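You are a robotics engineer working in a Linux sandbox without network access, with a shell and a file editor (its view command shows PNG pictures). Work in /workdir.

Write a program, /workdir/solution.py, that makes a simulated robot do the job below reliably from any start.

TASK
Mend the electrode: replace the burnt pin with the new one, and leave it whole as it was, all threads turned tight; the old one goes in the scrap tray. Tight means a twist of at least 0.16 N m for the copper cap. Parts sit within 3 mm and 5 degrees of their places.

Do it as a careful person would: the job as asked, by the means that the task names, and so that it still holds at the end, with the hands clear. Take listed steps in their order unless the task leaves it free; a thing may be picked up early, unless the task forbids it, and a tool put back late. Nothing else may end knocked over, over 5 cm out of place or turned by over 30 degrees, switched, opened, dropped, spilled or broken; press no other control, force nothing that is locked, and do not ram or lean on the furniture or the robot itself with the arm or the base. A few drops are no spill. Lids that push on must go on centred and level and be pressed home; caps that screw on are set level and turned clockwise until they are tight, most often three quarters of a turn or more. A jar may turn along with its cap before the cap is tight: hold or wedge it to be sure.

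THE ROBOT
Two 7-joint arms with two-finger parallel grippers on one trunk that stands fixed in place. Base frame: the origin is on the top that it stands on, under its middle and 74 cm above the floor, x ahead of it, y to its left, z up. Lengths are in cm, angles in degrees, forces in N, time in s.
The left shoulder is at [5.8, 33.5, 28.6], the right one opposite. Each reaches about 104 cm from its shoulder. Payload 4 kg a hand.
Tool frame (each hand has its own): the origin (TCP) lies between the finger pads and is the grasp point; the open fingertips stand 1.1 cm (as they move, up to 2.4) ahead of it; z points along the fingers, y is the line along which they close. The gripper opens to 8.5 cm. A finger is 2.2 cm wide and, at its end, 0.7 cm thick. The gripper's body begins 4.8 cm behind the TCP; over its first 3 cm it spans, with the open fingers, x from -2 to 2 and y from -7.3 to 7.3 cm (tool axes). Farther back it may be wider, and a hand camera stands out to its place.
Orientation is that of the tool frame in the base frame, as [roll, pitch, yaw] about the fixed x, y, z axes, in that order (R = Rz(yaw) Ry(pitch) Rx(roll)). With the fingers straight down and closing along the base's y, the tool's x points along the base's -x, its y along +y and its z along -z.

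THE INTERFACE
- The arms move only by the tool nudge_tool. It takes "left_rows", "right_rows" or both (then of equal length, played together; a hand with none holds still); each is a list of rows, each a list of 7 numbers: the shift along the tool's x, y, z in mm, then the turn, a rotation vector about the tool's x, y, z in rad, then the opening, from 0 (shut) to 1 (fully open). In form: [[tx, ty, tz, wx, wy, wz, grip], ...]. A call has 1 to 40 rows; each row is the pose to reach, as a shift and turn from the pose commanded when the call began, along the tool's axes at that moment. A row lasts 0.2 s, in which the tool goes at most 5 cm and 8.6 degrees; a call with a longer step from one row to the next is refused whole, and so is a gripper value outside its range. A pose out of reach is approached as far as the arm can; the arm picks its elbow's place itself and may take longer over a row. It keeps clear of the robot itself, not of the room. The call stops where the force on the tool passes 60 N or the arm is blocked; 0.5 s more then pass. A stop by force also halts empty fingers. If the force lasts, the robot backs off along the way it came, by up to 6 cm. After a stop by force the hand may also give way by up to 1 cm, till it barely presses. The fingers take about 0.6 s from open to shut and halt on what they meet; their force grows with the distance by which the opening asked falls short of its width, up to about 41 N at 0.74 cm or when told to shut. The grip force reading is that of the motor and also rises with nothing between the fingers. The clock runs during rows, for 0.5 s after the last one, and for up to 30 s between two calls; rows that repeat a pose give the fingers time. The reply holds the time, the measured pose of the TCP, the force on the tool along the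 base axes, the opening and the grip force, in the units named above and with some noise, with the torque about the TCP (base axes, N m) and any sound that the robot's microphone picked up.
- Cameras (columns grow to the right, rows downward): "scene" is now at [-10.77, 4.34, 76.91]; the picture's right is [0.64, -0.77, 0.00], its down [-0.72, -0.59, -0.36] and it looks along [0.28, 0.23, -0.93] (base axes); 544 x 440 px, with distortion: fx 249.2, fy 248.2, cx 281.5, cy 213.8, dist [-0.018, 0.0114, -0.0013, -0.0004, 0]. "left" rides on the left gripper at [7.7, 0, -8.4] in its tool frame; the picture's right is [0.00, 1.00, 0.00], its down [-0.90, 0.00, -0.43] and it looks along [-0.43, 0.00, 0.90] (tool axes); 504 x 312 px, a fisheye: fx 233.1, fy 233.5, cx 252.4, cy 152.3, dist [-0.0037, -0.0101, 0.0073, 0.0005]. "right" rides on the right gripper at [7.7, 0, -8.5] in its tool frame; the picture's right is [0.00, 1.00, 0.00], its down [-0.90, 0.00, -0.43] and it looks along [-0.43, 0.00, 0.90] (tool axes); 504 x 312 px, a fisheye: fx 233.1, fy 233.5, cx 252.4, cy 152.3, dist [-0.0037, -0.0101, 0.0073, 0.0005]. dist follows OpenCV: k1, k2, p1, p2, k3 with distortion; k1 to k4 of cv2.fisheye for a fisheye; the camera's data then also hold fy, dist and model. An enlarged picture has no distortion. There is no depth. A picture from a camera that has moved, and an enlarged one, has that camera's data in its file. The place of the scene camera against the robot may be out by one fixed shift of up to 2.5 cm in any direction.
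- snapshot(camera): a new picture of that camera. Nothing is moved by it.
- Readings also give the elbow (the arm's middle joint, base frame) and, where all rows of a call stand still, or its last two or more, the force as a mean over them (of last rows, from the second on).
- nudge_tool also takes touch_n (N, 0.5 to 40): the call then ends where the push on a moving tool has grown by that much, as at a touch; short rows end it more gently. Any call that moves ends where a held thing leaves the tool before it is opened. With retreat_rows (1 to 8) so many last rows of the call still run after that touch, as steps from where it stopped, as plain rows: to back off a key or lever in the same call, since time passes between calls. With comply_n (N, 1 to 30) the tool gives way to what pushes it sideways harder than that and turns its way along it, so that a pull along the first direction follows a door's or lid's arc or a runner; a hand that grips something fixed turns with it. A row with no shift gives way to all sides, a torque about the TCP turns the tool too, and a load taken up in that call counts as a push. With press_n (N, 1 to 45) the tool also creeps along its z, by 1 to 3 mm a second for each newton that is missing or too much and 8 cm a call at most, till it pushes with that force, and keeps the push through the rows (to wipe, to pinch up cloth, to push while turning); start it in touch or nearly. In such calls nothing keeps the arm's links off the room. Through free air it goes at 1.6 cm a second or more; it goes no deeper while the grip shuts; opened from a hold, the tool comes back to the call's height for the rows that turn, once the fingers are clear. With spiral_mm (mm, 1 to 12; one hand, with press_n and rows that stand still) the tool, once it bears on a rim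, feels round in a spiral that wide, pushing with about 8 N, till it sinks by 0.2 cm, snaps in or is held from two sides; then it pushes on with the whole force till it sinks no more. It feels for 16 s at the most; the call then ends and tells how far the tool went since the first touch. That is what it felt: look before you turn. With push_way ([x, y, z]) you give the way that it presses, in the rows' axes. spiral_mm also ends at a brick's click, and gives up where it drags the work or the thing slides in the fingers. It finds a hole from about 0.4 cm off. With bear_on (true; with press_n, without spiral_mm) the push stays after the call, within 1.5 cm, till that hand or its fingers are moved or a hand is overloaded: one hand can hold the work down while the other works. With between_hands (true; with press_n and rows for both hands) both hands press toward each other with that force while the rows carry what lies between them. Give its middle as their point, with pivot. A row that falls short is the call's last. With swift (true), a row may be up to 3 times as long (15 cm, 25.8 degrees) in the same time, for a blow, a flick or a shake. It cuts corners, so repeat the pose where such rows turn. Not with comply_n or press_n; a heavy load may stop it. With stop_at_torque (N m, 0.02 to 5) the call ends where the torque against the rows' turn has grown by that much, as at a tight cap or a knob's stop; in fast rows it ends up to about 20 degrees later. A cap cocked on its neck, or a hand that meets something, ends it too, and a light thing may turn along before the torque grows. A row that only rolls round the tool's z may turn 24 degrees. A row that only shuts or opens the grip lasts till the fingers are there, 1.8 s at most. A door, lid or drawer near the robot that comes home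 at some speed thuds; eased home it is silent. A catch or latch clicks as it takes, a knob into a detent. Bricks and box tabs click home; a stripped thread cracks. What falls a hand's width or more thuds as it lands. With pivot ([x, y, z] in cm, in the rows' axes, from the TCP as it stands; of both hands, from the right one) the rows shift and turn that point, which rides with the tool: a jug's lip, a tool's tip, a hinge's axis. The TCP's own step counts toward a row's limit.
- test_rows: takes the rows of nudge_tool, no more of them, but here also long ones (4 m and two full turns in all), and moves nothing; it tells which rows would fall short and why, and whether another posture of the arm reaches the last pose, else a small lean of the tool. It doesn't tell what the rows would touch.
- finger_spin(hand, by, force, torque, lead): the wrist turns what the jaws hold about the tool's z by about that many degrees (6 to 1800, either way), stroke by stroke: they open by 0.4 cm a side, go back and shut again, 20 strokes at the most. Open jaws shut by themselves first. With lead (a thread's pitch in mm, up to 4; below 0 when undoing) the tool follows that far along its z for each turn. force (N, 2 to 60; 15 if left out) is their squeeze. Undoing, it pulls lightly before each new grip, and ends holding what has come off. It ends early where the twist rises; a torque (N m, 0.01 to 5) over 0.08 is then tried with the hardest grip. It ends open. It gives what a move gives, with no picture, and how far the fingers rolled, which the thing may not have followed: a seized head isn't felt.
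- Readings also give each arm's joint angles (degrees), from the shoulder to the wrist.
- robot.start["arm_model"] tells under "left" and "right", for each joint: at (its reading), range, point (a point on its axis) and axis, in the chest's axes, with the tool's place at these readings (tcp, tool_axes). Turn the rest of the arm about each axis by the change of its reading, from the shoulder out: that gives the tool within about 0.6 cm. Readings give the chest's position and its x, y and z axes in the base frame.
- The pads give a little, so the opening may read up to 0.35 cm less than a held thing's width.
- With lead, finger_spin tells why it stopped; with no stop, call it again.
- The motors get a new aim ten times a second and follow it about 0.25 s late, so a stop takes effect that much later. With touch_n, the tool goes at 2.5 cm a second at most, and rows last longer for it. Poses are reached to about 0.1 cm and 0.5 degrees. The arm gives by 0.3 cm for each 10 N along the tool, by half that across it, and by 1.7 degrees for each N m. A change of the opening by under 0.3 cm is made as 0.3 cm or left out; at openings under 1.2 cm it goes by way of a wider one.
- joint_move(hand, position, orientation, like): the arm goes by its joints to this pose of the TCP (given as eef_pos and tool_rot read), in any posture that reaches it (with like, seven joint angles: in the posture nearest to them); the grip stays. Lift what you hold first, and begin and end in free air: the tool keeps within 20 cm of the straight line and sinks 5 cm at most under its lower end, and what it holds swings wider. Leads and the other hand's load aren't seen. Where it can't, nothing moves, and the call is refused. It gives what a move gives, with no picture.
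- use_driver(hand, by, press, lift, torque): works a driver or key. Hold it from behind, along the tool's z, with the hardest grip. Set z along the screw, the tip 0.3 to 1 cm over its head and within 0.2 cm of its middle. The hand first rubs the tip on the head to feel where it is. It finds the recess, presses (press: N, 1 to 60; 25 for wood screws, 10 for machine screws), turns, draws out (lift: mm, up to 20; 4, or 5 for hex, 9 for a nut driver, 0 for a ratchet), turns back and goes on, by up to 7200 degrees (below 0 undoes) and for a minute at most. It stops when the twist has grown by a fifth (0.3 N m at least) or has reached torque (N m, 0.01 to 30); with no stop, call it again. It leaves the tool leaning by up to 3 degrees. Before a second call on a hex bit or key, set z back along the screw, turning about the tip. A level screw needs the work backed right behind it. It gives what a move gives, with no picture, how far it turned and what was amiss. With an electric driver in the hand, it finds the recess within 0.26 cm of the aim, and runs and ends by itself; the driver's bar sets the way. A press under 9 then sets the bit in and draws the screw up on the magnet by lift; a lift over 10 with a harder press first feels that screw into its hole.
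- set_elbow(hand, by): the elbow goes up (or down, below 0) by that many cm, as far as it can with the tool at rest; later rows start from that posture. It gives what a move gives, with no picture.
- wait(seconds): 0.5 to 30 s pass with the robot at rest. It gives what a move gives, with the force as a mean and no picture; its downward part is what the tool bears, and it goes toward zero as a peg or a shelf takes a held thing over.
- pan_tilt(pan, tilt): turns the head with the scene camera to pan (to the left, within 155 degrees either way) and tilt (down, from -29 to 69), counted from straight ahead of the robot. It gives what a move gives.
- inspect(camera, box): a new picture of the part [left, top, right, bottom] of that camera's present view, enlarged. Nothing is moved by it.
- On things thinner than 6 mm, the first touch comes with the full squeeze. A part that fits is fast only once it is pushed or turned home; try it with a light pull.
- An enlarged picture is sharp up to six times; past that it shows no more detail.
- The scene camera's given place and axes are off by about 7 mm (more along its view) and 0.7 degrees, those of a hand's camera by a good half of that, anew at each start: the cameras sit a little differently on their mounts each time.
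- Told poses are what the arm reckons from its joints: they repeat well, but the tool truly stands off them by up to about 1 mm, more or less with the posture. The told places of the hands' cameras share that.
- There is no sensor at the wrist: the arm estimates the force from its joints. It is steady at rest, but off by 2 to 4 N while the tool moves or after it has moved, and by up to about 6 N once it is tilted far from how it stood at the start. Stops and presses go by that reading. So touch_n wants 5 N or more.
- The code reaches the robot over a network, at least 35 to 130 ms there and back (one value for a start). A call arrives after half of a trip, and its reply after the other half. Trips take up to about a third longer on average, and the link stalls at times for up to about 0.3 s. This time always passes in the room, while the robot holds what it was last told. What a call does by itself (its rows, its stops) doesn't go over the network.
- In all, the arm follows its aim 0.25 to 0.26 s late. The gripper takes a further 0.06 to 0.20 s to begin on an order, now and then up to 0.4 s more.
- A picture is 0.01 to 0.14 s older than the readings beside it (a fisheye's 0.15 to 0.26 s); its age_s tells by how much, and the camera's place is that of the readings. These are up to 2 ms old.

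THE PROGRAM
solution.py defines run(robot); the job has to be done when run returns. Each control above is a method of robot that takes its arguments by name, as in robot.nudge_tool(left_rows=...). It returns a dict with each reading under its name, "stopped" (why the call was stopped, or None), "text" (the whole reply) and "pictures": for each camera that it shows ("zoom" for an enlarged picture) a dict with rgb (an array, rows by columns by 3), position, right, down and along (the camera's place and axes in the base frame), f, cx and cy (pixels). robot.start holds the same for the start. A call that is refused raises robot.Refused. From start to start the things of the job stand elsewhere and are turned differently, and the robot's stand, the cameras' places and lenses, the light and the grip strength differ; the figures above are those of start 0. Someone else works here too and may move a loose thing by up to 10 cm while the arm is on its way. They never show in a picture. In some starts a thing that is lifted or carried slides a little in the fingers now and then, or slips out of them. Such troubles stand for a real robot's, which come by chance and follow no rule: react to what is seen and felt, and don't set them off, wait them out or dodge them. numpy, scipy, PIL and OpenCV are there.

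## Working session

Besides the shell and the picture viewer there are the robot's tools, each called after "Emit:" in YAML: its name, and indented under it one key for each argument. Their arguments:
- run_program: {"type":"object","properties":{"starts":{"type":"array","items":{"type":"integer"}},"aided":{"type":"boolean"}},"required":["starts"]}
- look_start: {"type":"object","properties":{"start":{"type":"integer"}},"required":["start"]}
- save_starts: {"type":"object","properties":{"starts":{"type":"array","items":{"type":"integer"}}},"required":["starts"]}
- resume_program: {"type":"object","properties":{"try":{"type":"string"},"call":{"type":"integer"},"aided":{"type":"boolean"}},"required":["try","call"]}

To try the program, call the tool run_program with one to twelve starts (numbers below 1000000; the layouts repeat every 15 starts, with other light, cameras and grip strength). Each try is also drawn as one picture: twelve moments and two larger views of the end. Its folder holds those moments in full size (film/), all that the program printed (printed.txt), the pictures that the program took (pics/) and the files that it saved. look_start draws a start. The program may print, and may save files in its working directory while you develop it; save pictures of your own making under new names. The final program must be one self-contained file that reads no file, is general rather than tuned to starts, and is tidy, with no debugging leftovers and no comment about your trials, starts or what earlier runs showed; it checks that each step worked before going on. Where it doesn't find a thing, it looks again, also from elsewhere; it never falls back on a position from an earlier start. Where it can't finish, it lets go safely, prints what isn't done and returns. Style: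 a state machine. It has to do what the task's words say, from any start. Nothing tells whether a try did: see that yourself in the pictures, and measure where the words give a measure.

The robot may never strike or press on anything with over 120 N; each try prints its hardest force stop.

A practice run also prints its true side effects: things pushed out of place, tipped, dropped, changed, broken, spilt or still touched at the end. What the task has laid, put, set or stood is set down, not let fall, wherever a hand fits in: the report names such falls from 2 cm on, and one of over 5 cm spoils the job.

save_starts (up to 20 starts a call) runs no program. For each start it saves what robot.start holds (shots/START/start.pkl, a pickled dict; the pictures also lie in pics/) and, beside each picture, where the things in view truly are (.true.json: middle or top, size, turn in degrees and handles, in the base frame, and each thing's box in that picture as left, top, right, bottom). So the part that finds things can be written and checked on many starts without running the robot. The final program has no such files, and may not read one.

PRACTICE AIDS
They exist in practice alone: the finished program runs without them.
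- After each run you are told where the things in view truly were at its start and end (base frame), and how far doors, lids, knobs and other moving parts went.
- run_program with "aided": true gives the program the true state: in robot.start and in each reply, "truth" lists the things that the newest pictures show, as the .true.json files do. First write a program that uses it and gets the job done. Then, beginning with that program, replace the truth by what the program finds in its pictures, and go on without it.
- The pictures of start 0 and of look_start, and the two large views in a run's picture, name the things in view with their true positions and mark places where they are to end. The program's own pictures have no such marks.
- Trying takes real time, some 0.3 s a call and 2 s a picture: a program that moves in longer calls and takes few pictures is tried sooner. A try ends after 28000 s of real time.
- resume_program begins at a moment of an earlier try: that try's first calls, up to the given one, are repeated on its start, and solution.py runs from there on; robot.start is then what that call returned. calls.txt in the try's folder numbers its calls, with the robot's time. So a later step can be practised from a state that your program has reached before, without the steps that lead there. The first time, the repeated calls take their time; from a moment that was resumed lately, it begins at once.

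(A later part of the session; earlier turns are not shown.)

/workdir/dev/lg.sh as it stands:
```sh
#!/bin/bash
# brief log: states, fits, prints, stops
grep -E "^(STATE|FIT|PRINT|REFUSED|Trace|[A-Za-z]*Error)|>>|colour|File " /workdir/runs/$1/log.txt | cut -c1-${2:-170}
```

Emit:
run_program:
  starts: [3,5,7,9,10,11,12,14]
  aided: true

```text
start 3: the program ran to its end; ended at 552 s after 336 calls; force stops 0; side effects: none; picture: runs/024_start3/film.png
truly, at the start (base frame, cm): pin middle [23.6, 20.3, 2.8], turned 145.0 degrees; copper cap middle [14.5, 8.0, 8.5], turned 90.0 degrees; burnt pin middle [14.5, 8.0, 9.1], turned 90.0 degrees; scrap top [15.5, -8.0, 0.4], turned 90.0 degrees; scrap tray middle [15.5, -8.0, 1.4], turned 90.0 degrees; pin stand middle [16.5, 23.0, 0.8], turned 90.0 degrees
truly, at the end (base frame, cm): pin middle [14.5, 8.0, 9.1], turned -165.0 degrees; copper cap middle [14.5, 8.0, 8.5], turned 30.0 degrees; burnt pin middle [15.8, -7.6, 1.1], turned 91.0 degrees; scrap top [15.5, -8.0, 0.4], turned 90.0 degrees; scrap tray middle [15.5, -8.0, 1.4], turned 90.0 degrees; pin stand middle [16.5, 23.0, 0.8], turned 90.0 degrees; electrode leaflet middle [-18.9, 8.5, 13.3], turned 97.0 degrees
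insert: the new pin does not go down on the electrode
insert: the new pin does not go down on the electrode
insert: the new pin does not go down on the electrode
put_cap: the copper cap does not go down on the electrode
Done: the new pin is in, the cap is tight and the burnt pin lies in the scrap tray.

start 5: the program ran to its end; ended at 422 s after 276 calls; force stops 0; side effects: none; picture: runs/024_start5/film.png
truly, at the start (base frame, cm): pin middle [14.4, 17.8, 2.8], turned -66.0 degrees; copper cap middle [19.5, 23.0, 8.5], turned 90.0 degrees; burnt pin middle [19.5, 23.0, 9.1], turned 90.0 degrees; scrap top [20.5, 7.0, 0.4], turned 90.0 degrees; pin stand middle [21.5, 38.0, 0.8], turned 90.0 degrees; scrap tray middle [20.5, 7.0, 1.4], turned 90.0 degrees
truly, at the end (base frame, cm): pin middle [19.5, 23.0, 9.1], turned -26.0 degrees; copper cap middle [19.5, 23.0, 8.5], turned 30.0 degrees; burnt pin middle [20.8, 6.9, 1.1], turned 11.0 degrees; scrap top [20.5, 7.0, 0.4], turned 90.0 degrees; scrap tray middle [20.5, 7.0, 1.4], turned 90.0 degrees; pin stand middle [21.5, 38.0, 0.8], turned 90.0 degrees
truly, parts that move: sample box lid flap turns from 90 (shut) to 0 (open) degrees: 0 at the start, 0 to 0 on the way, 0 at the end
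Done: the new pin is in, the cap is tight and the burnt pin lies in the scrap tray.

start 7: the program ran to its end; ended at 435 s after 282 calls; force stops 0; side effects: none; picture: runs/024_start7/film.png
truly, at the start (base frame, cm): pin middle [22.3, 24.8, 2.8], turned 105.0 degrees; copper cap middle [14.5, 18.0, 8.5], turned 90.0 degrees; burnt pin middle [14.5, 18.0, 9.1], turned 90.0 degrees; scrap top [15.5, 2.0, 0.4], turned 90.0 degrees; scrap tray middle [15.5, 2.0, 1.4], turned 90.0 degrees; pin stand middle [16.5, 33.0, 0.8], turned 90.0 degrees
truly, at the end (base frame, cm): pin middle [14.5, 18.0, 9.1], turned 105.0 degrees; copper cap middle [14.5, 18.0, 8.5], turned 149.0 degrees; burnt pin middle [15.8, 2.3, 1.1], turned -90.0 degrees; scrap top [15.5, 2.0, 0.4], turned 90.0 degrees; scrap tray middle [15.5, 2.0, 1.4], turned 90.0 degrees; pin stand middle [16.5, 33.0, 0.8], turned 90.0 degrees; electrode leaflet middle [-21.8, 12.9, 13.3], turned 105.0 degrees
truly, parts that move: sample box lid flap turns from 90 (shut) to 0 (open) degrees: 0 at the start, 0 to 0 on the way, 0 at the end
Done: the new pin is in, the cap is tight and the burnt pin lies in the scrap tray.

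start 9: the program ran to its end; ended at 418 s after 281 calls; force stops 0; side effects: none; picture: runs/024_start9/film.png
truly, at the start (base frame, cm): pin middle [23.1, 9.2, 2.8], turned -101.0 degrees; copper cap middle [14.5, 18.0, 8.5], turned 90.0 degrees; burnt pin middle [14.5, 18.0, 9.1], turned 90.0 degrees; scrap top [15.5, 2.0, 0.4], turned 90.0 degrees; scrap tray middle [15.5, 2.0, 1.4], turned 90.0 degrees; pin stand middle [16.5, 33.0, 0.8], turned 90.0 degrees
truly, at the end (base frame, cm): pin middle [14.5, 18.0, 9.1], turned -80.0 degrees; copper cap middle [14.5, 18.0, 8.5], turned 29.0 degrees; burnt pin middle [15.6, 1.9, 1.1], turned -150.0 degrees; scrap top [15.5, 2.0, 0.4], turned 90.0 degrees; scrap tray middle [15.5, 2.0, 1.4], turned 90.0 degrees; pin stand middle [16.5, 33.0, 0.8], turned 90.0 degrees; electrode leaflet middle [-14.3, 27.8, 13.3], turned 91.0 degrees
truly, parts that move: sample box lid flap turns from 90 (shut) to 0 (open) degrees: 0 at the start, 0 to 0 on the way, 0 at the end
Done: the new pin is in, the cap is tight and the burnt pin lies in the scrap tray.

start 10: the program ran to its end; ended at 434 s after 297 calls; force stops 0; side effects: none; picture: runs/024_start10/film.png
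truly, at the start (base frame, cm): pin middle [24.2, 19.8, 2.8], turned -9.0 degrees; copper cap middle [19.5, 23.0, 8.5], turned 90.0 degrees; burnt pin middle [19.5, 23.0, 9.1], turned 90.0 degrees; scrap top [20.5, 7.0, 0.4], turned 90.0 degrees; scrap tray middle [20.5, 7.0, 1.4], turned 90.0 degrees; pin stand middle [21.5, 38.0, 0.8], turned 90.0 degrees
truly, at the end (base frame, cm): pin middle [19.5, 23.0, 9.1], turned -26.0 degrees; copper cap middle [19.5, 23.0, 8.5], turned 90.0 degrees; burnt pin middle [20.5, 6.7, 1.1], turned 10.0 degrees; scrap top [20.5, 7.0, 0.4], turned 90.0 degrees; scrap tray middle [20.5, 7.0, 1.4], turned 90.0 degrees; pin stand middle [21.5, 38.0, 0.8], turned 90.0 degrees; electrode leaflet middle [-12.2, 28.2, 13.3], turned 84.0 degrees
truly, parts that move: sample box lid flap turns from 90 (shut) to 0 (open) degrees: 0 at the start, 0 to 0 on the way, 0 at the end
take_cap: the copper cap is no longer where it was
Done: the new pin is in, the cap is tight and the burnt pin lies in the scrap tray.

start 11: the program ran to its end; ended at 409 s after 278 calls; force stops 0; side effects: none; picture: runs/024_start11/film.png
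truly, at the start (base frame, cm): pin middle [19.5, 14.0, 2.8], turned 67.0 degrees; copper cap middle [14.5, 8.0, 8.5], turned 90.0 degrees; burnt pin middle [14.5, 8.0, 9.1], turned 90.0 degrees; scrap top [15.5, -8.0, 0.4], turned 90.0 degrees
truly, at the end (base frame, cm): pin middle [14.5, 8.0, 9.1], turned 88.0 degrees; copper cap middle [14.5, 8.0, 8.5], turned -30.0 degrees; burnt pin middle [15.9, -7.8, 1.1], turned -90.0 degrees; scrap top [15.5, -8.0, 0.4], turned 90.0 degrees; scrap tray middle [15.5, -8.0, 1.4], turned 90.0 degrees; pin stand middle [16.5, 23.0, 0.8], turned 90.0 degrees
Done: the new pin is in, the cap is tight and the burnt pin lies in the scrap tray.

start 12: the program ran to its end; ended at 314 s after 228 calls; force stops 0; side effects: le cap is still touched; picture: runs/024_start12/film.png
truly, at the start (base frame, cm): pin middle [23.1, 13.6, 2.8], turned 136.0 degrees; copper cap middle [14.5, 18.0, 8.5], turned 90.0 degrees; burnt pin middle [14.5, 18.0, 9.1], turned 90.0 degrees; scrap top [15.5, 2.0, 0.4], turned 90.0 degrees; scrap tray middle [15.5, 2.0, 1.4], turned 90.0 degrees
truly, at the end (base frame, cm): pin middle [14.5, 18.0, 9.1], turned 136.0 degrees; copper cap middle [15.0, -10.6, 20.6], turned 46.0 degrees; burnt pin middle [15.7, 1.8, 1.1], turned -151.0 degrees; scrap top [15.5, 2.0, 0.4], turned 90.0 degrees; scrap tray middle [15.5, 2.0, 1.4], turned 90.0 degrees; red puck middle [11.5, -46.0, 1.0], turned 90.0 degrees; welded offcut middle [19.5, -46.0, 1.1], turned 96.0 degrees
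truly, parts that move: sample box lid flap turns from 90 (shut) to 0 (open) degrees: 0 at the start, 0 to 0 on the way, 0 at the end
put_cap: the copper cap slipped out of the fingers
put_cap: there is no way to put the copper cap down
put_cap: there is no way to put the copper cap down
put_cap: there is no way to put the copper cap down
put_cap: there is no way to put the copper cap down
put_cap: there is no way to put the copper cap down
put_cap: there is no way to put the copper cap down
While stopping: there is no way to put the copper cap down
While stopping: there is no way to put the copper cap down
Not finished: the cap is not screwed on tight.

start 14: the program ran to its end; ended at 409 s after 286 calls; force stops 0; side effects: none; picture: runs/024_start14/film.png
truly, at the start (base frame, cm): pin middle [23.7, 1.1, 2.8], turned 21.0 degrees; copper cap middle [14.5, 3.0, 8.5], turned 90.0 degrees; burnt pin middle [14.5, 3.0, 9.1], turned 90.0 degrees; scrap top [15.5, -13.0, 0.4], turned 90.0 degrees; scrap tray middle [15.5, -13.0, 1.4], turned 90.0 degrees; pin stand middle [16.5, 18.0, 0.8], turned 90.0 degrees
truly, at the end (base frame, cm): pin middle [14.5, 3.0, 9.1], turned 20.0 degrees; copper cap middle [14.5, 3.0, 8.5], turned -150.0 degrees; burnt pin middle [15.8, -12.6, 1.1], turned -29.0 degrees; scrap top [15.5, -13.0, 0.4], turned 90.0 degrees; scrap tray middle [15.5, -13.0, 1.4], turned 90.0 degrees; welded offcut middle [19.5, -61.0, 1.1], turned 96.0 degrees; red puck middle [11.5, -61.0, 1.0], turned 90.0 degrees; sample box right lid wing middle [19.8, -75.9, 0.2], turned to 0.0 degrees (shut 90.0, open 0.0); pin stand middle [16.5, 18.0, 0.8], turned 90.0 degrees; electrode leaflet middle [-19.0, -1.5, 13.3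], turned 94.0 degrees; sample box lid flap middle [10.5, -69.3, 0.2], turned to 0.0 degrees (shut 90.0, open 0.0); sample box right back ear middle [20.7, -83.5, 0.2], turned to 0.0 degrees (shut 90.0, open 0.0); sample box lid middle [10.5, -76.1, 0.2], turned to -0.0 degrees (shut 90.0, open 0.0); sample box back wall middle [10.5, -83.4, 0.2], turned to -0.0 degrees (shut 90.0, open 0.0)
truly, parts that move: sample box right lid wing turns from 90 (shut) to 0 (open) degrees: 0 at the start, 0 to 0 on the way, 0 at the end; sample box lid flap turns from 90 (shut) to 0 (open) degrees: 0 at the start, 0 to 0 on the way, 0 at the end; sample box right back ear turns from 90 (shut) to 0 (open) degrees: 0 at the start, 0 to 0 on the way, 0 at the end; sample box lid turns from 90 (shut) to 0 (open) degrees: -0 at the start, -0 to -0 on the way, -0 at the end; sample box back wall turns from 90 (shut) to 0 (open) degrees: -0 at the start, -0 to -0 on the way, -0 at the end
Done: the new pin is in, the cap is tight and the burnt pin lies in the scrap tray.
```

```bash
cd /workdir/dev; awk '/STATE take_new/,/STATE tighten/' ../runs/024_start3/log.txt | grep -v -e test -e snapshot -e inspect -e " off " | cut -c1-215 | head -120
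```

```text
STATE take_new
  134 t201 nudge r[23.52 20.47 17.88] az-179.5 ln0.2 F[0 0 -1] Tz0.13 w2.41 gf0 
FIT 13 recheck PIN q0.86 [23.61 20.47 0.00] tilt 0.0 yaw 0  ERR [0.01 0.17 0.00] tilt 0 pin 0.2s
  137 t203 nudge r[23.56 20.46 17.92] az-179.6 ln0.1 F[-0 1 -0] Tz0.15 w2.71 gf0 
  139 t207 nudge r[23.45 20.54 10.42] az80.4 ln-0.1 F[1 -0 -0] Tz0.06 w2.71 gf0 
FIT 14 recheck PIN q0.82 [23.68 20.42 0.00] tilt 0.0 yaw 0  ERR [0.08 0.12 0.00] tilt 0 pin 0.2s
  141 t208 nudge r[23.53 20.45 9.38] az80.4 ln-0.1 F[1 0 0] Tz0.02 w2.71 gf0 
  142 t210 nudge r[23.72 20.47 9.48] az79.9 ln-0.1 F[0 0 0] Tz0.02 w2.71 gf0 
  143 t214 nudge r[23.67 20.46 5.30] az79.9 ln-0.1 F[1 -0 1] Tz0.19 w2.71 gf0 touch_n 
FIT 15 recheck PIN q0.81 [23.66 20.43 0.00] tilt 0.0 yaw 0  ERR [0.06 0.13 0.00] tilt 0 pin 0.2s
  145 t216 nudge r[23.67 20.47 5.34] az79.9 ln-0.1 F[1 0 1] Tz0.19 w0.96 gf39 
  146 t218 nudge r[23.71 20.46 8.94] az79.9 ln-0.1 F[1 1 0] Tz0.09 w0.96 gf39 
FIT 16 see_grasp PIN q0.43 [23.75 20.46 3.67] tilt 0.3 yaw 80 grasp [-0.03 -0.00 5.29] slant -0.1 ERR [0.07 0.16 0.07] tilt 1 pin 0.2s
FIT 17 see_grasp PIN q0.62 [23.68 20.01 2.71] tilt 3.6 yaw 80 grasp [-0.49 0.01 6.26] slant -3.8 ERR [-0.05 -0.47 -0.89] tilt 1 pin 0.3s
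STATE insert
  149 t221 nudge r[23.74 20.44 16.16] az79.9 ln-0.1 F[1 0 0] Tz0.14 w0.96 gf38 
  150 t223 nudge r[14.70 9.10 16.18] az79.4 ln-3.9 F[1 0 0] Tz0.11 w0.96 gf39 
FIT 18 see_grasp PIN q0.55 [14.61 8.15 9.91] tilt 0.1 yaw 79 grasp [-0.54 0.01 6.34] slant -3.9 ERR [-0.09 -0.65 -0.99] tilt 4 pin 0.1s
  152 t225 nudge r[14.72 9.13 14.68] az79.4 ln-3.9 F[1 -1 1] Tz0.11 w0.96 gf39 
  153 t226 nudge r[14.72 9.00 14.65] az79.9 ln-3.8 F[2 0 1] Tz0.08 w0.96 gf39 
  154 t227 nudge r[14.70 9.11 14.62] az79.9 ln-3.9 F[2 -0 1] Tz0.17 w0.96 gf38 
  155 t230 nudge r[14.72 9.04 13.23] az79.9 ln-4.0 F[0 -1 2] Tz0.16 w0.96 gf39 touch_n >> stopped in row 11 (right hand): the force on the tool changed by as much as was asked
  156 t231 nudge r[14.72 9.06 13.23] az79.4 ln-4.0 F[0 -1 1] Tz0.14 w0.96 gf39 touch_n >> stopped in row 4 (right hand): the force on the tool changed by as much as was asked
  157 t248 nudge r[14.76 9.12 13.21] az79.8 ln-3.7 F[-2 0 7] Tz0.18 w0.96 gf39 press_n spiral_mm push_way >> the right tool went since the first touch: [0.04, 0.05, -0.04]
FIT 19 see_grasp PIN q0.49 [14.59 8.22 6.91] tilt 0.8 yaw 80 grasp [-0.54 0.01 6.33] slant -3.9 ERR [-0.07 -0.60 -0.99] tilt 0 pin 0.2s
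  159 t250 nudge r[14.82 8.96 15.50] az79.7 ln-3.9 F[1 1 -0] Tz0.09 w0.96 gf38 
  160 t252 nudge r[14.80 9.10 15.87] az79.7 ln-3.9 F[1 1 -0] Tz0.11 w0.96 gf39 
FIT 20 see_grasp PIN q0.51 [14.66 8.15 9.93] tilt 0.5 yaw 80 grasp [-0.62 0.01 6.01] slant -3.9 ERR [-0.12 -0.65 -0.67] tilt 1 pin 0.2s
  162 t253 nudge r[14.15 5.62 15.83] az79.8 ln-3.5 F[0 1 1] Tz0.08 w0.96 gf39 
FIT 21 remeasure BODY q0.58 [14.56 8.16 0.00] tilt 0.0 yaw 0  0.3s
PRINT insert: the new pin does not go down on the electrode
STATE recover
STATE insert
  165 t255 nudge r[14.15 5.66 15.92] az79.8 ln-3.5 F[1 1 1] Tz0.21 w0.96 gf39 
  166 t256 nudge r[14.80 9.15 15.93] az79.7 ln-3.8 F[0 0 0] Tz0.20 w0.96 gf39 
FIT 22 see_grasp PIN q0.48 [14.72 8.17 9.96] tilt 0.1 yaw 80 grasp [-0.63 0.01 6.02] slant -4.0 ERR [-0.08 -0.74 -0.64] tilt 1 pin 0.1s
  168 t258 nudge r[14.80 9.16 14.30] az79.7 ln-3.8 F[-0 0 1] Tz0.15 w0.96 gf39 
  169 t259 nudge r[14.75 9.20 14.32] az79.7 ln-4.3 F[1 -1 -0] Tz0.06 w0.96 gf39 
  170 t262 nudge r[14.75 9.21 13.19] az79.7 ln-4.3 F[1 1 1] Tz0.11 w0.96 gf39 touch_n >> stopped in row 9 (right hand): the force on the tool changed by as much as was asked
  171 t263 nudge r[14.75 9.22 13.19] az79.7 ln-4.3 F[1 1 1] Tz0.07 w0.96 gf38 touch_n >> stopped in row 3 (right hand): the force on the tool changed by as much as was asked
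  172 t280 nudge r[14.79 9.13 13.17] az79.7 ln-3.5 F[-1 3 7] Tz0.10 w0.96 gf39 press_n spiral_mm push_way >> the right tool went since the first touch: [0.06, -0.09, -0.01]
FIT 23 see_grasp PIN q0.49 [14.71 8.21 6.89] tilt 0.5 yaw 80 grasp [-0.56 0.01 6.34] slant -4.0 ERR [-0.11 -0.71 -1.01] tilt 1 pin 0.2s
  174 t282 nudge r[14.72 8.89 15.48] az79.4 ln-4.0 F[0 1 -0] Tz-0.06 w0.96 gf39 
  175 t284 nudge r[14.86 9.15 15.86] az79.9 ln-3.5 F[-1 -1 0] Tz0.00 w0.96 gf39 
FIT 24 see_grasp PIN q0.48 [14.76 8.30 9.48] tilt 0.7 yaw 80 grasp [-0.50 0.01 6.45] slant -4.2 ERR [-0.05 -0.63 -1.12] tilt 1 pin 0.1s
  177 t285 nudge r[14.14 5.71 15.85] az79.9 ln-3.5 F[1 0 0] Tz0.15 w0.96 gf39 
FIT 25 remeasure BODY q0.60 [14.56 8.14 0.00] tilt 0.0 yaw 0  0.3s
PRINT insert: the new pin does not go down on the electrode
STATE recover
STATE insert
  180 t287 nudge r[14.21 5.69 16.34] az79.9 ln-3.5 F[1 -0 -1] Tz0.06 w0.96 gf38 
  181 t288 nudge r[14.69 9.08 16.31] az79.9 ln-4.2 F[-0 -1 0] Tz0.14 w0.96 gf39 
FIT 26 see_grasp PIN q0.49 [14.62 8.20 10.16] tilt 0.2 yaw 80 grasp [-0.47 0.01 6.21] slant -4.3 ERR [-0.09 -0.60 -0.84] tilt 2 pin 0.2s
  183 t290 nudge r[14.71 9.03 14.49] az79.9 ln-4.2 F[1 -1 -0] Tz0.12 w0.96 gf39 
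  184 t291 nudge r[14.74 9.05 14.58] az79.9 ln-4.3 F[1 -0 -0] Tz0.10 w0.96 gf38 
  185 t292 nudge r[14.72 9.14 14.46] az79.4 ln-4.2 F[1 -1 0] Tz0.25 w0.96 gf38 
  186 t295 nudge r[14.71 9.10 13.18] az79.8 ln-4.2 F[1 -0 2] Tz0.03 w0.96 gf39 touch_n >> stopped in row 10 (right hand): the force on the tool changed by as much as was asked
  187 t296 nudge r[14.72 9.10 13.18] az79.8 ln-4.2 F[1 -0 1] Tz-0.04 w0.96 gf39 touch_n >> stopped in row 4 (right hand): the force on the tool changed by as much as was asked
  188 t314 nudge r[14.78 9.03 13.16] az80.4 ln-4.1 F[0 2 7] Tz-0.04 w0.96 gf39 press_n spiral_mm push_way >> the right tool went since the first touch: [0.06, -0.04, -0.02]
FIT 27 see_grasp PIN q0.47 [14.67 8.22 7.07] tilt 0.2 yaw 80 grasp [-0.42 0.01 6.14] slant -4.3 ERR [-0.02 -0.49 -0.83] tilt 0 pin 0.1s
  190 t316 nudge r[14.85 8.91 15.31] az79.9 ln-4.6 F[0 0 -1] Tz-0.07 w0.96 gf38 
  191 t317 nudge r[14.74 8.98 15.68] az80.5 ln-4.2 F[2 -0 0] Tz0.00 w0.96 gf39 
FIT 28 see_grasp PIN q0.48 [14.67 8.20 9.69] tilt 0.2 yaw 80 grasp [-0.38 0.01 6.08] slant -4.4 ERR [-0.03 -0.51 -0.71] tilt 0 pin 0.1s
  193 t318 nudge r[14.18 5.54 15.62] az80.5 ln-4.2 F[-0 -1 0] Tz0.15 w0.96 gf39 
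FIT 29 remeasure BODY q0.59 [14.56 8.15 0.00] tilt 0.0 yaw 0  0.2s
PRINT insert: the new pin does not go down on the electrode
STATE recover
STATE insert
  196 t320 nudge r[14.19 5.54 16.00] az80.5 ln-4.1 F[1 -1 0] Tz0.00 w0.96 gf38 
  197 t322 nudge r[14.68 8.94 15.98] az79.9 ln-4.3 F[2 -0 1] Tz-0.04 w0.96 gf39 
FIT 30 see_grasp PIN q0.46 [14.65 8.20 9.87] tilt 0.5 yaw 80 grasp [-0.32 0.01 6.20] slant -4.5 ERR [-0.07 -0.40 -0.83] tilt 1 pin 0.1s
  199 t323 nudge r[14.66 8.86 14.49] az79.9 ln-4.3 F[-0 -0 -0] Tz0.08 w0.96 gf40 
  200 t324 nudge r[14.68 9.00 14.50] az79.9 ln-4.5 F[-1 0 0] Tz0.04 w0.96 gf39 
  201 t326 nudge r[14.66 8.96 14.60] az79.4 ln-4.5 F[0 -0 -1] Tz0.01 w0.96 gf39 
  202 t328 nudge r[14.80 8.95 13.17] az79.4 ln-4.5 F[0 1 2] Tz0.18 w0.96 gf39 touch_n >> stopped in row 9 (right hand): the force on the tool changed by as much as was asked
  203 t329 nudge r[14.78 8.96 13.17] az79.7 ln-4.7 F[0 -1 1] Tz0.06 w0.96 gf39 touch_n >> stopped in row 4 (right hand): the force on the tool changed by as much as was asked
  204 t344 nudge r[14.42 8.43 11.57] az79.9 ln-5.6 F[0 -2 2] Tz0.18 w0.96 gf39 press_n spiral_mm push_way >> the right tool went since the first touch: [-0.32, -0.52, -1.61] | stopped in row 2 (right hand): it sank 
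FIT 31 see_grasp PIN q0.48 [14.47 7.47 5.54] tilt 1.6 yaw 80 grasp [-0.38 0.01 6.08] slant -4.6 ERR [0.02 -0.57 -0.76] tilt 2 pin 0.1s
  206 t345 nudge r[14.43 8.43 11.57] az79.9 ln-5.6 F[-0 -1 1] Tz0.18 w2.41 gf0 
  207 t348 nudge r[14.44 8.43 16.54] az79.9 ln-5.6 F[-0 0 -2] Tz-0.03 w2.41 gf0 
STATE take_new
  209 t349 nudge r[14.43 8.42 17.99] az79.9 ln-5.6 F[0 -0 -0] Tz0.03 w2.41 gf0 
  210 t350 nudge r[14.42 7.42 17.93] az79.8 ln-0.1 F[-1 0 0] Tz0.15 w2.41 gf0 
FIT 32 see_on_electrode PIN q0.86 [14.57 8.12 6.38] tilt 0.1 yaw 0  ERR [0.06 0.13 0.08] tilt 0 pin 0.2s
   colour new pin True light 0.91
STATE take_cap
  214 t352 nudge r[23.11 11.91 17.94] az79.8 ln0.0 F[0 -1 1] Tz0.11 w2.41 gf0 
FIT 33 recheck CAP q0.90 [23.07 12.02 0.00] tilt 0.0 yaw 160  ERR [0.07 0.12 -0.05] tilt 0 copper cap 0.3s
  217 t355 nudge r[23.10 11.91 17.95] az79.8 ln0.0 F[0 -1 1] Tz0.11 w4.72 gf0 
  219 t358 nudge r[23.12 12.01 8.24] az160.2 ln0.0 F[0 0 -0] Tz0.17 w4.72 gf0 
FIT 34 recheck CAP q0.92 [23.03 12.01 0.00] tilt 0.0 yaw 160  ERR [0.03 0.11 -0.05] tilt 0 copper cap 0.3s
  221 t360 nudge r[23.09 12.00 7.17] az160.2 ln0.0 F[1 -0 0] Tz0.15 w4.72 gf0 
  222 t361 nudge r[22.99 11.98 7.31] az159.7 ln-0.1 F[1 0 1] Tz0.04 w4.72 gf0 
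  223 t362 nudge r[23.08 12.02 7.20] az160.2 ln0.2 F[-1 -2 0] Tz0.05 w4.72 gf0 
  224 t367 nudge r[23.06 12.00 2.79] az160.2 ln0.2 F[1 -1 1] Tz0.20 w4.72 gf0 touch_n 
FIT 35 recheck CAP q0.89 [23.04 11.97 0.00] tilt 0.0 yaw 160  ERR [0.04 0.07 -0.05] tilt 0 copper cap 0.3s
  226 t369 nudge r[23.08 12.00 2.81] az160.2 ln0.2 F[1 -1 1] Tz0.20 w4.72 gf0 
  227 t370 nudge r[23.08 11.98 2.81] az160.2 ln0.2 F[1 -2 1] Tz0.24 w3.00 gf39 
  228 t373 nudge r[23.03 12.02 6.39] az160.2 ln0.2 F[1 -0 -2] Tz0.13 w3.00 gf39 
FIT 36 see_grasp CAP q0.86 [23.01 12.04 3.58] tilt 0.2 yaw 160 grasp [0.03 -0.00 2.80] slant 0.1 ERR [0.01 0.14 0.03] tilt 0 copper cap 0.2s
STATE put_cap
  231 t375 nudge r[23.12 12.07 16.67] az160.2 ln0.2 F[1 0 -1] Tz0.11 w3.00 gf39 
  232 t378 nudge r[14.67 8.16 16.79] az120.0 ln-0.1 F[0 -0 -2] Tz-0.02 w3.00 gf39 
FIT 37 see_grasp CAP q0.87 [14.67 8.21 14.00] tilt 0.3 yaw 120 grasp [0.03 0.00 2.79] slant 0.1 ERR [0.06 0.12 0.05] tilt 0 copper cap 0.2s
  234 t379 nudge r[14.59 8.18 15.14] az120.0 ln-0.1 F[1 0 -1] Tz0.21 w3.00 gf39 
  235 t380 nudge r[14.65 8.10 15.07] az119.5 ln0.3 F[0 -1 -0] Tz0.20 w3.00 gf39 
  236 t382 nudge r[14.56 8.12 15.11] az119.6 ln-0.4 F[0 -1 -0] Tz0.03 w3.00 gf39 
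  237 t387 nudge r[14.62 8.14 10.74] az119.5 ln-0.3 F[0 0 2] Tz0.26 w3.00 gf39 touch_n >> stopped in row 25 (right hand): the force on the tool changed by as much as was asked
  238 t389 nudge r[14.62 8.14 10.74] az119.5 ln-0.3 F[0 -0 1] Tz0.25 w3.00 gf40 touch_n >> stopped in row 3 (right hand): the force on the tool changed by as much as was asked
  239 t406 nudge r[14.24 8.16 10.68] az118.0 ln0.0 F[1 2 5] Tz0.08 w3.00 gf39 press_n spiral_mm push_way >> the right tool went since the first touch: [-0.37, 0.04, -0.02]
FIT 38 see_grasp CAP q0.83 [14.23 8.25 7.92] tilt 0.5 yaw 118 grasp [0.04 0.01 2.78] slant 0.1 ERR [0.01 0.15 0.07] tilt 1 copper cap 0.2s
  241 t409 nudge r[14.28 7.99 16.03] az118.1 ln-0.1 F[-1 -0 -2] Tz0.15 w3.00 gf39 
FIT 39 see_grasp CAP q0.87 [14.28 8.04 13.27] tilt 0.6 yaw 118 grasp [0.04 0.01 2.79] slant 0.1 ERR [0.07 0.14 0.02] tilt 1 copper cap 0.2s
  243 t410 nudge r[15.94 4.90 16.03] az118.1 ln-0.1 F[0 -0 -1] Tz0.12 w3.00 gf39 
FIT 40 remeasure BODY q0.60 [14.54 8.13 0.00] tilt 0.0 yaw 0  0.3s
PRINT put_cap: the copper cap does not go down on the electrode
STATE recover
STATE put_cap
  246 t412 nudge r[15.94 4.91 16.40] az118.1 ln-0.2 F[0 -1 -2] Tz0.10 w3.00 gf39 
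  247 t414 nudge r[14.58 7.93 16.38] az119.8 ln0.3 F[0 0 -1] Tz0.15 w3.00 gf39 
```

```bash
cd /workdir/runs; grep -c spiral 019_*/log.txt 024_*/log.txt | tr '\n' ' '; for r in 019_start2 019_start4 019_start6 019_start13 024_start3 024_start5 024_start7 024_start9 024_start10 024_start11 024_start14; do echo $r; awk '/STATE put_cap/,/STATE take_cap/' $r/log.txt | grep -A1 nudge | grep -v '^--' | paste - - | sed 's/F\[.*gf[0-9]*//; s/>>.*off/>> off/; s/ \+/ /g' | tail -6 | head -4 | cut -c1-120; done
```

```text
019_start0/log.txt:1 019_start13/log.txt:1 019_start2/log.txt:0 019_start4/log.txt:0 019_start6/log.txt:0 019_start8/log.txt:0 024_start10/log.txt:1 024_start11/log.txt:0 024_start12/log.txt:0 024_start14/log.txt:1 024_start3/log.txt:5 024_start5/log.txt:0 024_start7/log.txt:2 024_start9/log.txt:0 019_start2
 189 t261 nudge r[14.49 8.14 15.22] az99.7 ln0.1 	 off [-0.08 0.11 0.07] 0.41
 190 t262 nudge r[14.61 8.08 15.11] az100.2 ln0.1 	 off [0.04 0.05 -0.04] 0.34
 191 t264 nudge r[14.58 7.95 15.20] az100.1 ln0.7 	 off [0.01 -0.08 0.05] 0.41
 192 t270 nudge r[14.50 7.97 9.99] az99.9 ln0.4 touch_n >> off [-0.07 -0.06 0.19] 0.11
019_start4
 195 t290 nudge r[14.47 17.93 15.18] az100.0 ln-0.3 	 off [0.03 0.01 0.00] 0.27
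 196 t291 nudge r[14.47 17.93 15.15] az100.0 ln0.3 	 off [0.03 0.01 -0.03] 0.40
 197 t292 nudge r[14.38 17.94 15.20] az100.0 ln-0.2 	 off [-0.06 0.02 0.02] 0.43
 198 t298 nudge r[14.44 17.97 10.00] az100.0 ln-0.2 touch_n 	 off [-0.00 0.05 0.17] 0.18
019_start6
 191 t271 nudge r[14.53 18.14 15.07] az60.0 ln-0.5 	 off [-0.04 0.06 -0.12] 0.12
 192 t272 nudge r[14.56 18.14 15.27] az60.0 ln-0.5 	 off [-0.01 0.06 0.08] 0.12
 193 t273 nudge r[14.64 18.03 15.19] az60.0 ln-0.5 	 off [0.07 -0.05 0.00] 0.12
 194 t279 nudge r[14.53 18.11 10.04] az60.0 ln-0.5 touch_n 	 off [-0.04 0.03 0.20] 0.21
019_start13
 191 t284 nudge l[14.54 -2.01 10.46] az-39.9 ln0.3 touch_n >> off [-0.05 0.02 0.54] 0.14
 192 t286 nudge l[14.54 -2.01 10.46] az-39.9 ln0.4 touch_n >> off [-0.05 0.02 0.54] 0.18
 193 t303 nudge l[14.53 -2.00 10.41] az-41.5 ln0.9 press_n spiral_mm push_way >> off [-0.06 0.02 -0.05] 1.40
 195 t305 nudge l[14.54 -2.01 10.41] az-41.5 ln0.9 	 off [0.01 -0.01 0.00] 0.00
024_start3
 249 t415 nudge r[14.59 7.94 14.81] az119.8 ln0.3 	 off [0.03 -0.15 -0.29] 0.19
 250 t417 nudge r[14.59 8.08 15.11] az119.8 ln-0.1 	 off [0.03 -0.01 0.01] 0.31
 251 t418 nudge r[14.59 8.07 15.15] az119.8 ln0.1 	 off [0.03 -0.02 0.05] 0.51
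 252 t424 nudge r[14.52 8.04 9.95] az119.8 ln0.3 touch_n >> off [-0.04 -0.05 0.20] 0.19
024_start5
 189 t279 nudge r[19.54 23.01 15.18] az59.6 ln-0.6 	 off [0.03 -0.04 -0.02] 0.39
 190 t280 nudge r[19.53 23.10 15.17] az60.2 ln-0.3 	 off [0.02 0.05 -0.03] 0.44
 191 t282 nudge r[19.52 23.00 15.19] az59.6 ln-0.3 	 off [0.01 -0.05 -0.01] 0.27
 192 t288 nudge r[19.52 23.02 10.00] az59.6 ln-0.6 touch_n 	 off [0.01 -0.03 0.15] 0.32
024_start7
 191 t286 nudge r[14.35 18.10 15.21] az120.2 ln0.2 	 off [-0.07 -0.04 0.02] 0.36
 192 t292 nudge r[14.49 18.14 10.76] az120.2 ln0.0 touch_n >> off [0.07 0.00 0.92] 0.30
 193 t293 nudge r[14.49 18.13 10.76] az120.2 ln0.0 touch_n >> off [0.07 -0.01 0.92] 0.30
 194 t298 nudge r[14.43 18.06 10.05] az120.0 ln-0.0 press_n spiral_mm push_way >> off [0.02 -0.07 -0.71] 0.49
024_start9
 192 t279 nudge r[14.52 18.14 15.28] az119.9 ln-0.4 	 off [0.06 0.05 0.05] 0.23
 193 t280 nudge r[14.47 18.11 15.19] az119.9 ln-0.3 	 off [0.01 0.02 -0.04] 0.31
 194 t281 nudge r[14.45 18.11 15.26] az119.9 ln-0.4 	 off [-0.01 0.02 0.03] 0.23
 195 t287 nudge r[14.43 18.03 10.06] az119.9 ln-0.6 touch_n 	 off [-0.03 -0.06 0.18] 0.28
024_start10
 208 t282 nudge r[19.30 22.84 15.39] az60.3 ln0.3 	 off [-0.01 -0.03 0.02] 0.50
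 209 t288 nudge r[19.29 22.83 10.89] az59.8 ln0.1 touch_n >> off [-0.02 -0.04 0.87] 0.19
 210 t289 nudge r[19.29 22.93 10.91] az59.7 ln0.1 touch_n >> off [-0.02 0.06 0.89] 0.40
 211 t294 nudge r[19.35 22.77 10.29] az59.8 ln-0.1 press_n spiral_mm push_way >> off [0.04 -0.09 -0.62] 0.76
024_start11
 192 t270 nudge r[14.44 7.88 15.20] az60.1 ln0.2 	 off [0.04 -0.05 0.03] 0.26
 193 t272 nudge r[14.34 7.88 15.11] az59.8 ln-0.1 	 off [-0.06 -0.05 -0.06] 0.22
 194 t273 nudge r[14.47 7.96 15.17] az59.8 ln-0.1 	 off [0.07 0.03 -0.00] 0.20
 195 t279 nudge r[14.43 7.92 10.02] az60.3 ln0.0 touch_n 	 off [0.03 -0.01 0.20] 0.33
024_start14
 201 t278 nudge l[14.53 3.07 15.24] az-59.8 ln-0.3 	 off [0.07 -0.04 0.03] 0.20
 202 t283 nudge l[14.39 3.17 10.73] az-59.8 ln-0.6 touch_n >> off [-0.07 0.06 0.87] 0.38
 203 t284 nudge l[14.39 3.20 10.73] az-59.8 ln-0.6 touch_n >> off [-0.07 0.09 0.87] 0.38
 204 t288 nudge l[14.52 3.08 9.98] az-60.0 ln-0.4 press_n spiral_mm push_way >> off [0.05 -0.03 -0.75] 0.37
```

```bash
cd /workdir/dev; awk '/STATE put_cap/,0' ../runs/024_start12/log.txt | grep -v -e snapshot -e inspect -e " off " | cut -c1-185 | head -64; ./lg.sh 019_start13 | grep -A3 "STATE put_cap" | tail -1;  ./lg.sh 019_start13 | grep -B3 "STATE tighten" | cut -c1-150;  ./lg.sh 024_start10 | grep -B4 -A9 "PRINT take_cap" | cut -c1-150
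```

```text
STATE put_cap
  test every row is in reach
  182 t271 nudge r[20.60 -11.59 14.75] az79.6 ln0.4 F[-1 2 1] Tz-0.02 w0.00 gf30 >> stopped in row 5 (right hand): the held thing left the tool
  183 t275 wait r[20.59 -11.59 14.74] az79.6 ln0.4 F[-0 2 -0] Tz0.04 w0.00 gf31 
PRINT put_cap: the copper cap slipped out of the fingers
STATE recover
STATE take_cap
  test every row is in reach
  185 t277 nudge r[20.56 -11.64 18.01] az79.6 ln0.4 F[1 1 0] Tz0.07 w0.00 gf30 
  186 t278 nudge r[20.62 -11.49 17.97] az79.6 ln0.0 F[0 0 -1] Tz-0.01 w0.00 gf31 
FIT 23 identify CAP q0.24 [15.16 -10.62 0.00] tilt 0.0 yaw 16  ERR [-0.04 -0.12 -0.05] tilt 180 copper cap 0.5s
FIT 24 identify CAP q0.33 [13.42 -10.03 1.50] tilt 90.2 yaw 57  ERR [-0.32 -0.49 -0.31] tilt 180 copper cap 2.1s
FIT 25 identify CAP q0.79 [15.25 -10.55 3.50] tilt 180.0 yaw 17  ERR [0.05 -0.05 -0.05] tilt 180 copper cap 0.5s
  189 t283 nudge r[20.62 -11.49 17.96] az79.6 ln0.0 F[0 0 -1] Tz-0.02 w4.68 gf0 
  test right hand would fall short: row 3, 4 (row 3: joint 4 at its end (1 is at the shoulder); short by 3.2 cm and 20.0 degrees; another posture of the arm reaches the last pos
  test every row is in reach
  192 t288 nudge r[16.27 -10.41 8.07] az-169.0 ln43.0 F[2 0 -2] Tz0.29 w4.68 gf0 
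  193 t290 nudge r[16.07 -10.32 7.52] az-163.3 ln45.2 F[2 1 -3] Tz0.40 w4.68 gf0 
FIT 26 recheck CAP q0.85 [15.20 -10.50 3.50] tilt 180.0 yaw 16  ERR [0.00 0.00 -0.05] tilt 180 copper cap 0.3s
  195 t291 nudge r[16.08 -10.30 6.53] az-163.3 ln45.2 F[2 0 -2] Tz0.37 w4.68 gf0 
  196 t295 nudge r[16.06 -10.34 3.50] az-163.4 ln45.2 F[2 -2 -3] Tz0.09 w4.68 gf0 touch_n 
FIT 27 recheck CAP q0.89 [15.20 -10.51 3.50] tilt 180.0 yaw 17  ERR [-0.00 -0.01 -0.05] tilt 180 copper cap 0.3s
  198 t297 nudge r[16.06 -10.33 3.53] az-163.3 ln45.2 F[2 -2 -3] Tz0.08 w4.68 gf0 
  199 t298 nudge r[15.99 -10.24 3.56] az-163.8 ln44.7 F[1 -3 -3] Tz-0.17 w4.68 gf0 
  200 t299 nudge r[16.01 -10.24 3.56] az-163.3 ln45.2 F[1 -2 -4] Tz0.03 w4.68 gf0 
  201 t301 nudge r[16.02 -10.24 3.57] az-163.3 ln45.2 F[1 -1 -4] Tz0.05 w3.00 gf37 
  202 t303 nudge r[16.05 -10.27 7.24] az-163.3 ln45.2 F[2 -1 -5] Tz0.17 w3.00 gf37 
FIT 28 see_grasp CAP q0.71 [14.96 -10.57 5.49] tilt 179.9 yaw 16 grasp [-0.39 0.01 1.99] slant -134.9 ERR [-0.04 0.03 -0.16] tilt 180 copper cap 0.2s
STATE put_cap
  test right hand would fall short: row 6, 10, 11 (row 6: the arm would meet the robot's body; short by 0.9 cm and 28.0 degrees; no clear posture reaches the last pose from here
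  test right hand would fall short: row 4, 5, 10, 11, 12, 13, 14 (row 4: joint 4, 5 at its end (1 is at the shoulder); short by 0.4 cm and 21.0 degrees; another posture of the a
  test right hand would fall short: row 4, 5, 6, 10, 11, 12, 13, 14 (row 4: joint 4 at its end (1 is at the shoulder); short by 0.4 cm and 29.0 degrees; another posture of the a
PRINT put_cap: there is no way to put the copper cap down
STATE recover
STATE put_cap
  test right hand would fall short: row 6, 10, 11 (row 6: the arm would meet the robot's body; short by 0.9 cm and 28.0 degrees; no clear posture reaches the last pose from here
  test right hand would fall short: row 4, 5, 10, 11, 12, 13, 14 (row 4: joint 4, 5 at its end (1 is at the shoulder); short by 0.4 cm and 21.0 degrees; another posture of the a
  test right hand would fall short: row 4, 5, 6, 10, 11, 12, 13, 14 (row 4: joint 4 at its end (1 is at the shoulder); short by 0.4 cm and 29.0 degrees; another posture of the a
PRINT put_cap: there is no way to put the copper cap down
STATE recover
STATE put_cap
  test right hand would fall short: row 6, 10, 11 (row 6: the arm would meet the robot's body; short by 0.9 cm and 28.0 degrees; no clear posture reaches the last pose from here
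  test right hand would fall short: row 4, 5, 10, 11, 12, 13, 14 (row 4: joint 4, 5 at its end (1 is at the shoulder); short by 0.4 cm and 21.0 degrees; another posture of the a
  test right hand would fall short: row 4, 5, 6, 10, 11, 12, 13, 14 (row 4: joint 4 at its end (1 is at the shoulder); short by 0.4 cm and 29.0 degrees; another posture of the a
PRINT put_cap: there is no way to put the copper cap down
STATE recover
STATE put_cap
  test right hand would fall short: row 6, 10, 11 (row 6: the arm would meet the robot's body; short by 0.9 cm and 28.0 degrees; no clear posture reaches the last pose from here
  test right hand would fall short: row 4, 5, 10, 11, 12, 13, 14 (row 4: joint 4, 5 at its end (1 is at the shoulder); short by 0.4 cm and 21.0 degrees; another posture of the a
  test right hand would fall short: row 4, 5, 6, 10, 11, 12, 13, 14 (row 4: joint 4 at its end (1 is at the shoulder); short by 0.4 cm and 29.0 degrees; another posture of the a
PRINT put_cap: there is no way to put the copper cap down
STATE recover
STATE put_cap
  test right hand would fall short: row 6, 10, 11 (row 6: the arm would meet the robot's body; short by 0.9 cm and 28.0 degrees; no clear posture reaches the last pose from here
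  test right hand would fall short: row 4, 5, 10, 11, 12, 13, 14 (row 4: joint 4, 5 at its end (1 is at the shoulder); short by 0.4 cm and 21.0 degrees; another posture of the a
  test right hand would fall short: row 4, 5, 6, 10, 11, 12, 13, 14 (row 4: joint 4 at its end (1 is at the shoulder); short by 0.4 cm and 29.0 degrees; another posture of the a
PRINT put_cap: there is no way to put the copper cap down
STATE recover
STATE put_cap
  test right hand would fall short: row 6, 10, 11 (row 6: the arm would meet the robot's body; short by 0.9 cm and 28.0 degrees; no clear posture reaches the last pose from here
  test right hand would fall short: row 4, 5, 10, 11, 12, 13, 14 (row 4: joint 4, 5 at its end (1 is at the shoulder); short by 0.4 cm and 21.0 degrees; another posture of the a
  test right hand would fall short: row 4, 5, 6, 10, 11, 12, 13, 14 (row 4: joint 4 at its end (1 is at the shoulder); short by 0.4 cm and 29.0 degrees; another posture of the a
PRINT put_cap: there is no way to put the copper cap down
  test right hand would fall short: row 6, 10, 11 (row 6: the arm would meet the robot's body; short by 0.9 cm and 28.0 degrees; no clear posture reaches the last pose from here
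  192 t286 nudge l[14.54 -2.01 10.46] az-39.9 ln0.4 F[-0 1 3] Tz0.10 w3.00 gf40 touch_n >> stopped in row 3 (left hand): the force on the tool changed by as much as was a
FIT 26 see_grasp CAP q0.72 [14.59 -2.02 7.08] tilt 0.2 yaw -42 grasp [-0.07 -0.00 3.31] slant 0.8 ERR [0.08 -0.01 -0.07] tilt 0 copper cap 0.2s
STATE take_cap
FIT 27 see_on_electrode CAP q0.84 [14.58 -2.00 7.11] tilt 0.0 yaw 19  ERR [0.08 -0.00 -0.04] tilt 0 copper cap 0.8s
STATE tighten
   colour new pin True light 0.73
STATE take_cap
FIT 21 recheck CAP q0.92 [19.41 -6.56 0.00] tilt 0.0 yaw 100  ERR [-0.09 -0.06 -0.05] tilt 0 copper cap 0.3s
FIT 22 recheck CAP q0.02 [19.01 -6.79 0.00] tilt 0.0 yaw 100  ERR [6.51 -2.39 -0.05] tilt 0 copper cap 0.3s
PRINT take_cap: the copper cap is no longer where it was
STATE recover
STATE take_cap
FIT 23 recheck CAP q0.01 [19.43 -6.79 0.00] tilt 0.0 yaw 100  ERR [6.93 -2.39 -0.05] tilt 0 copper cap 0.3s
FIT 24 identify CAP q0.84 [12.43 -4.47 0.00] tilt 0.0 yaw 41  ERR [-0.07 -0.07 -0.05] tilt 0 copper cap 0.6s
FIT 25 recheck CAP q0.90 [12.44 -4.46 0.00] tilt 0.0 yaw 42  ERR [-0.06 -0.06 -0.05] tilt 0 copper cap 0.3s
FIT 26 recheck CAP q0.89 [12.44 -4.47 0.00] tilt 0.0 yaw 42  ERR [-0.06 -0.07 -0.05] tilt 0 copper cap 0.3s
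FIT 27 see_grasp CAP q0.82 [12.41 -4.48 3.55] tilt 0.2 yaw 102 grasp [0.15 0.00 2.89] slant 0.1 ERR [-0.09 -0.08 -0.10] tilt 0 copper cap 0.2s
STATE put_cap
FIT 28 see_grasp CAP q0.76 [19.38 22.97 13.72] tilt 0.3 yaw 60 grasp [0.15 0.00 3.07] slant 0.1 ERR [-0.11 -0.13 -0.03] tilt 0 copper cap 0.2s
```

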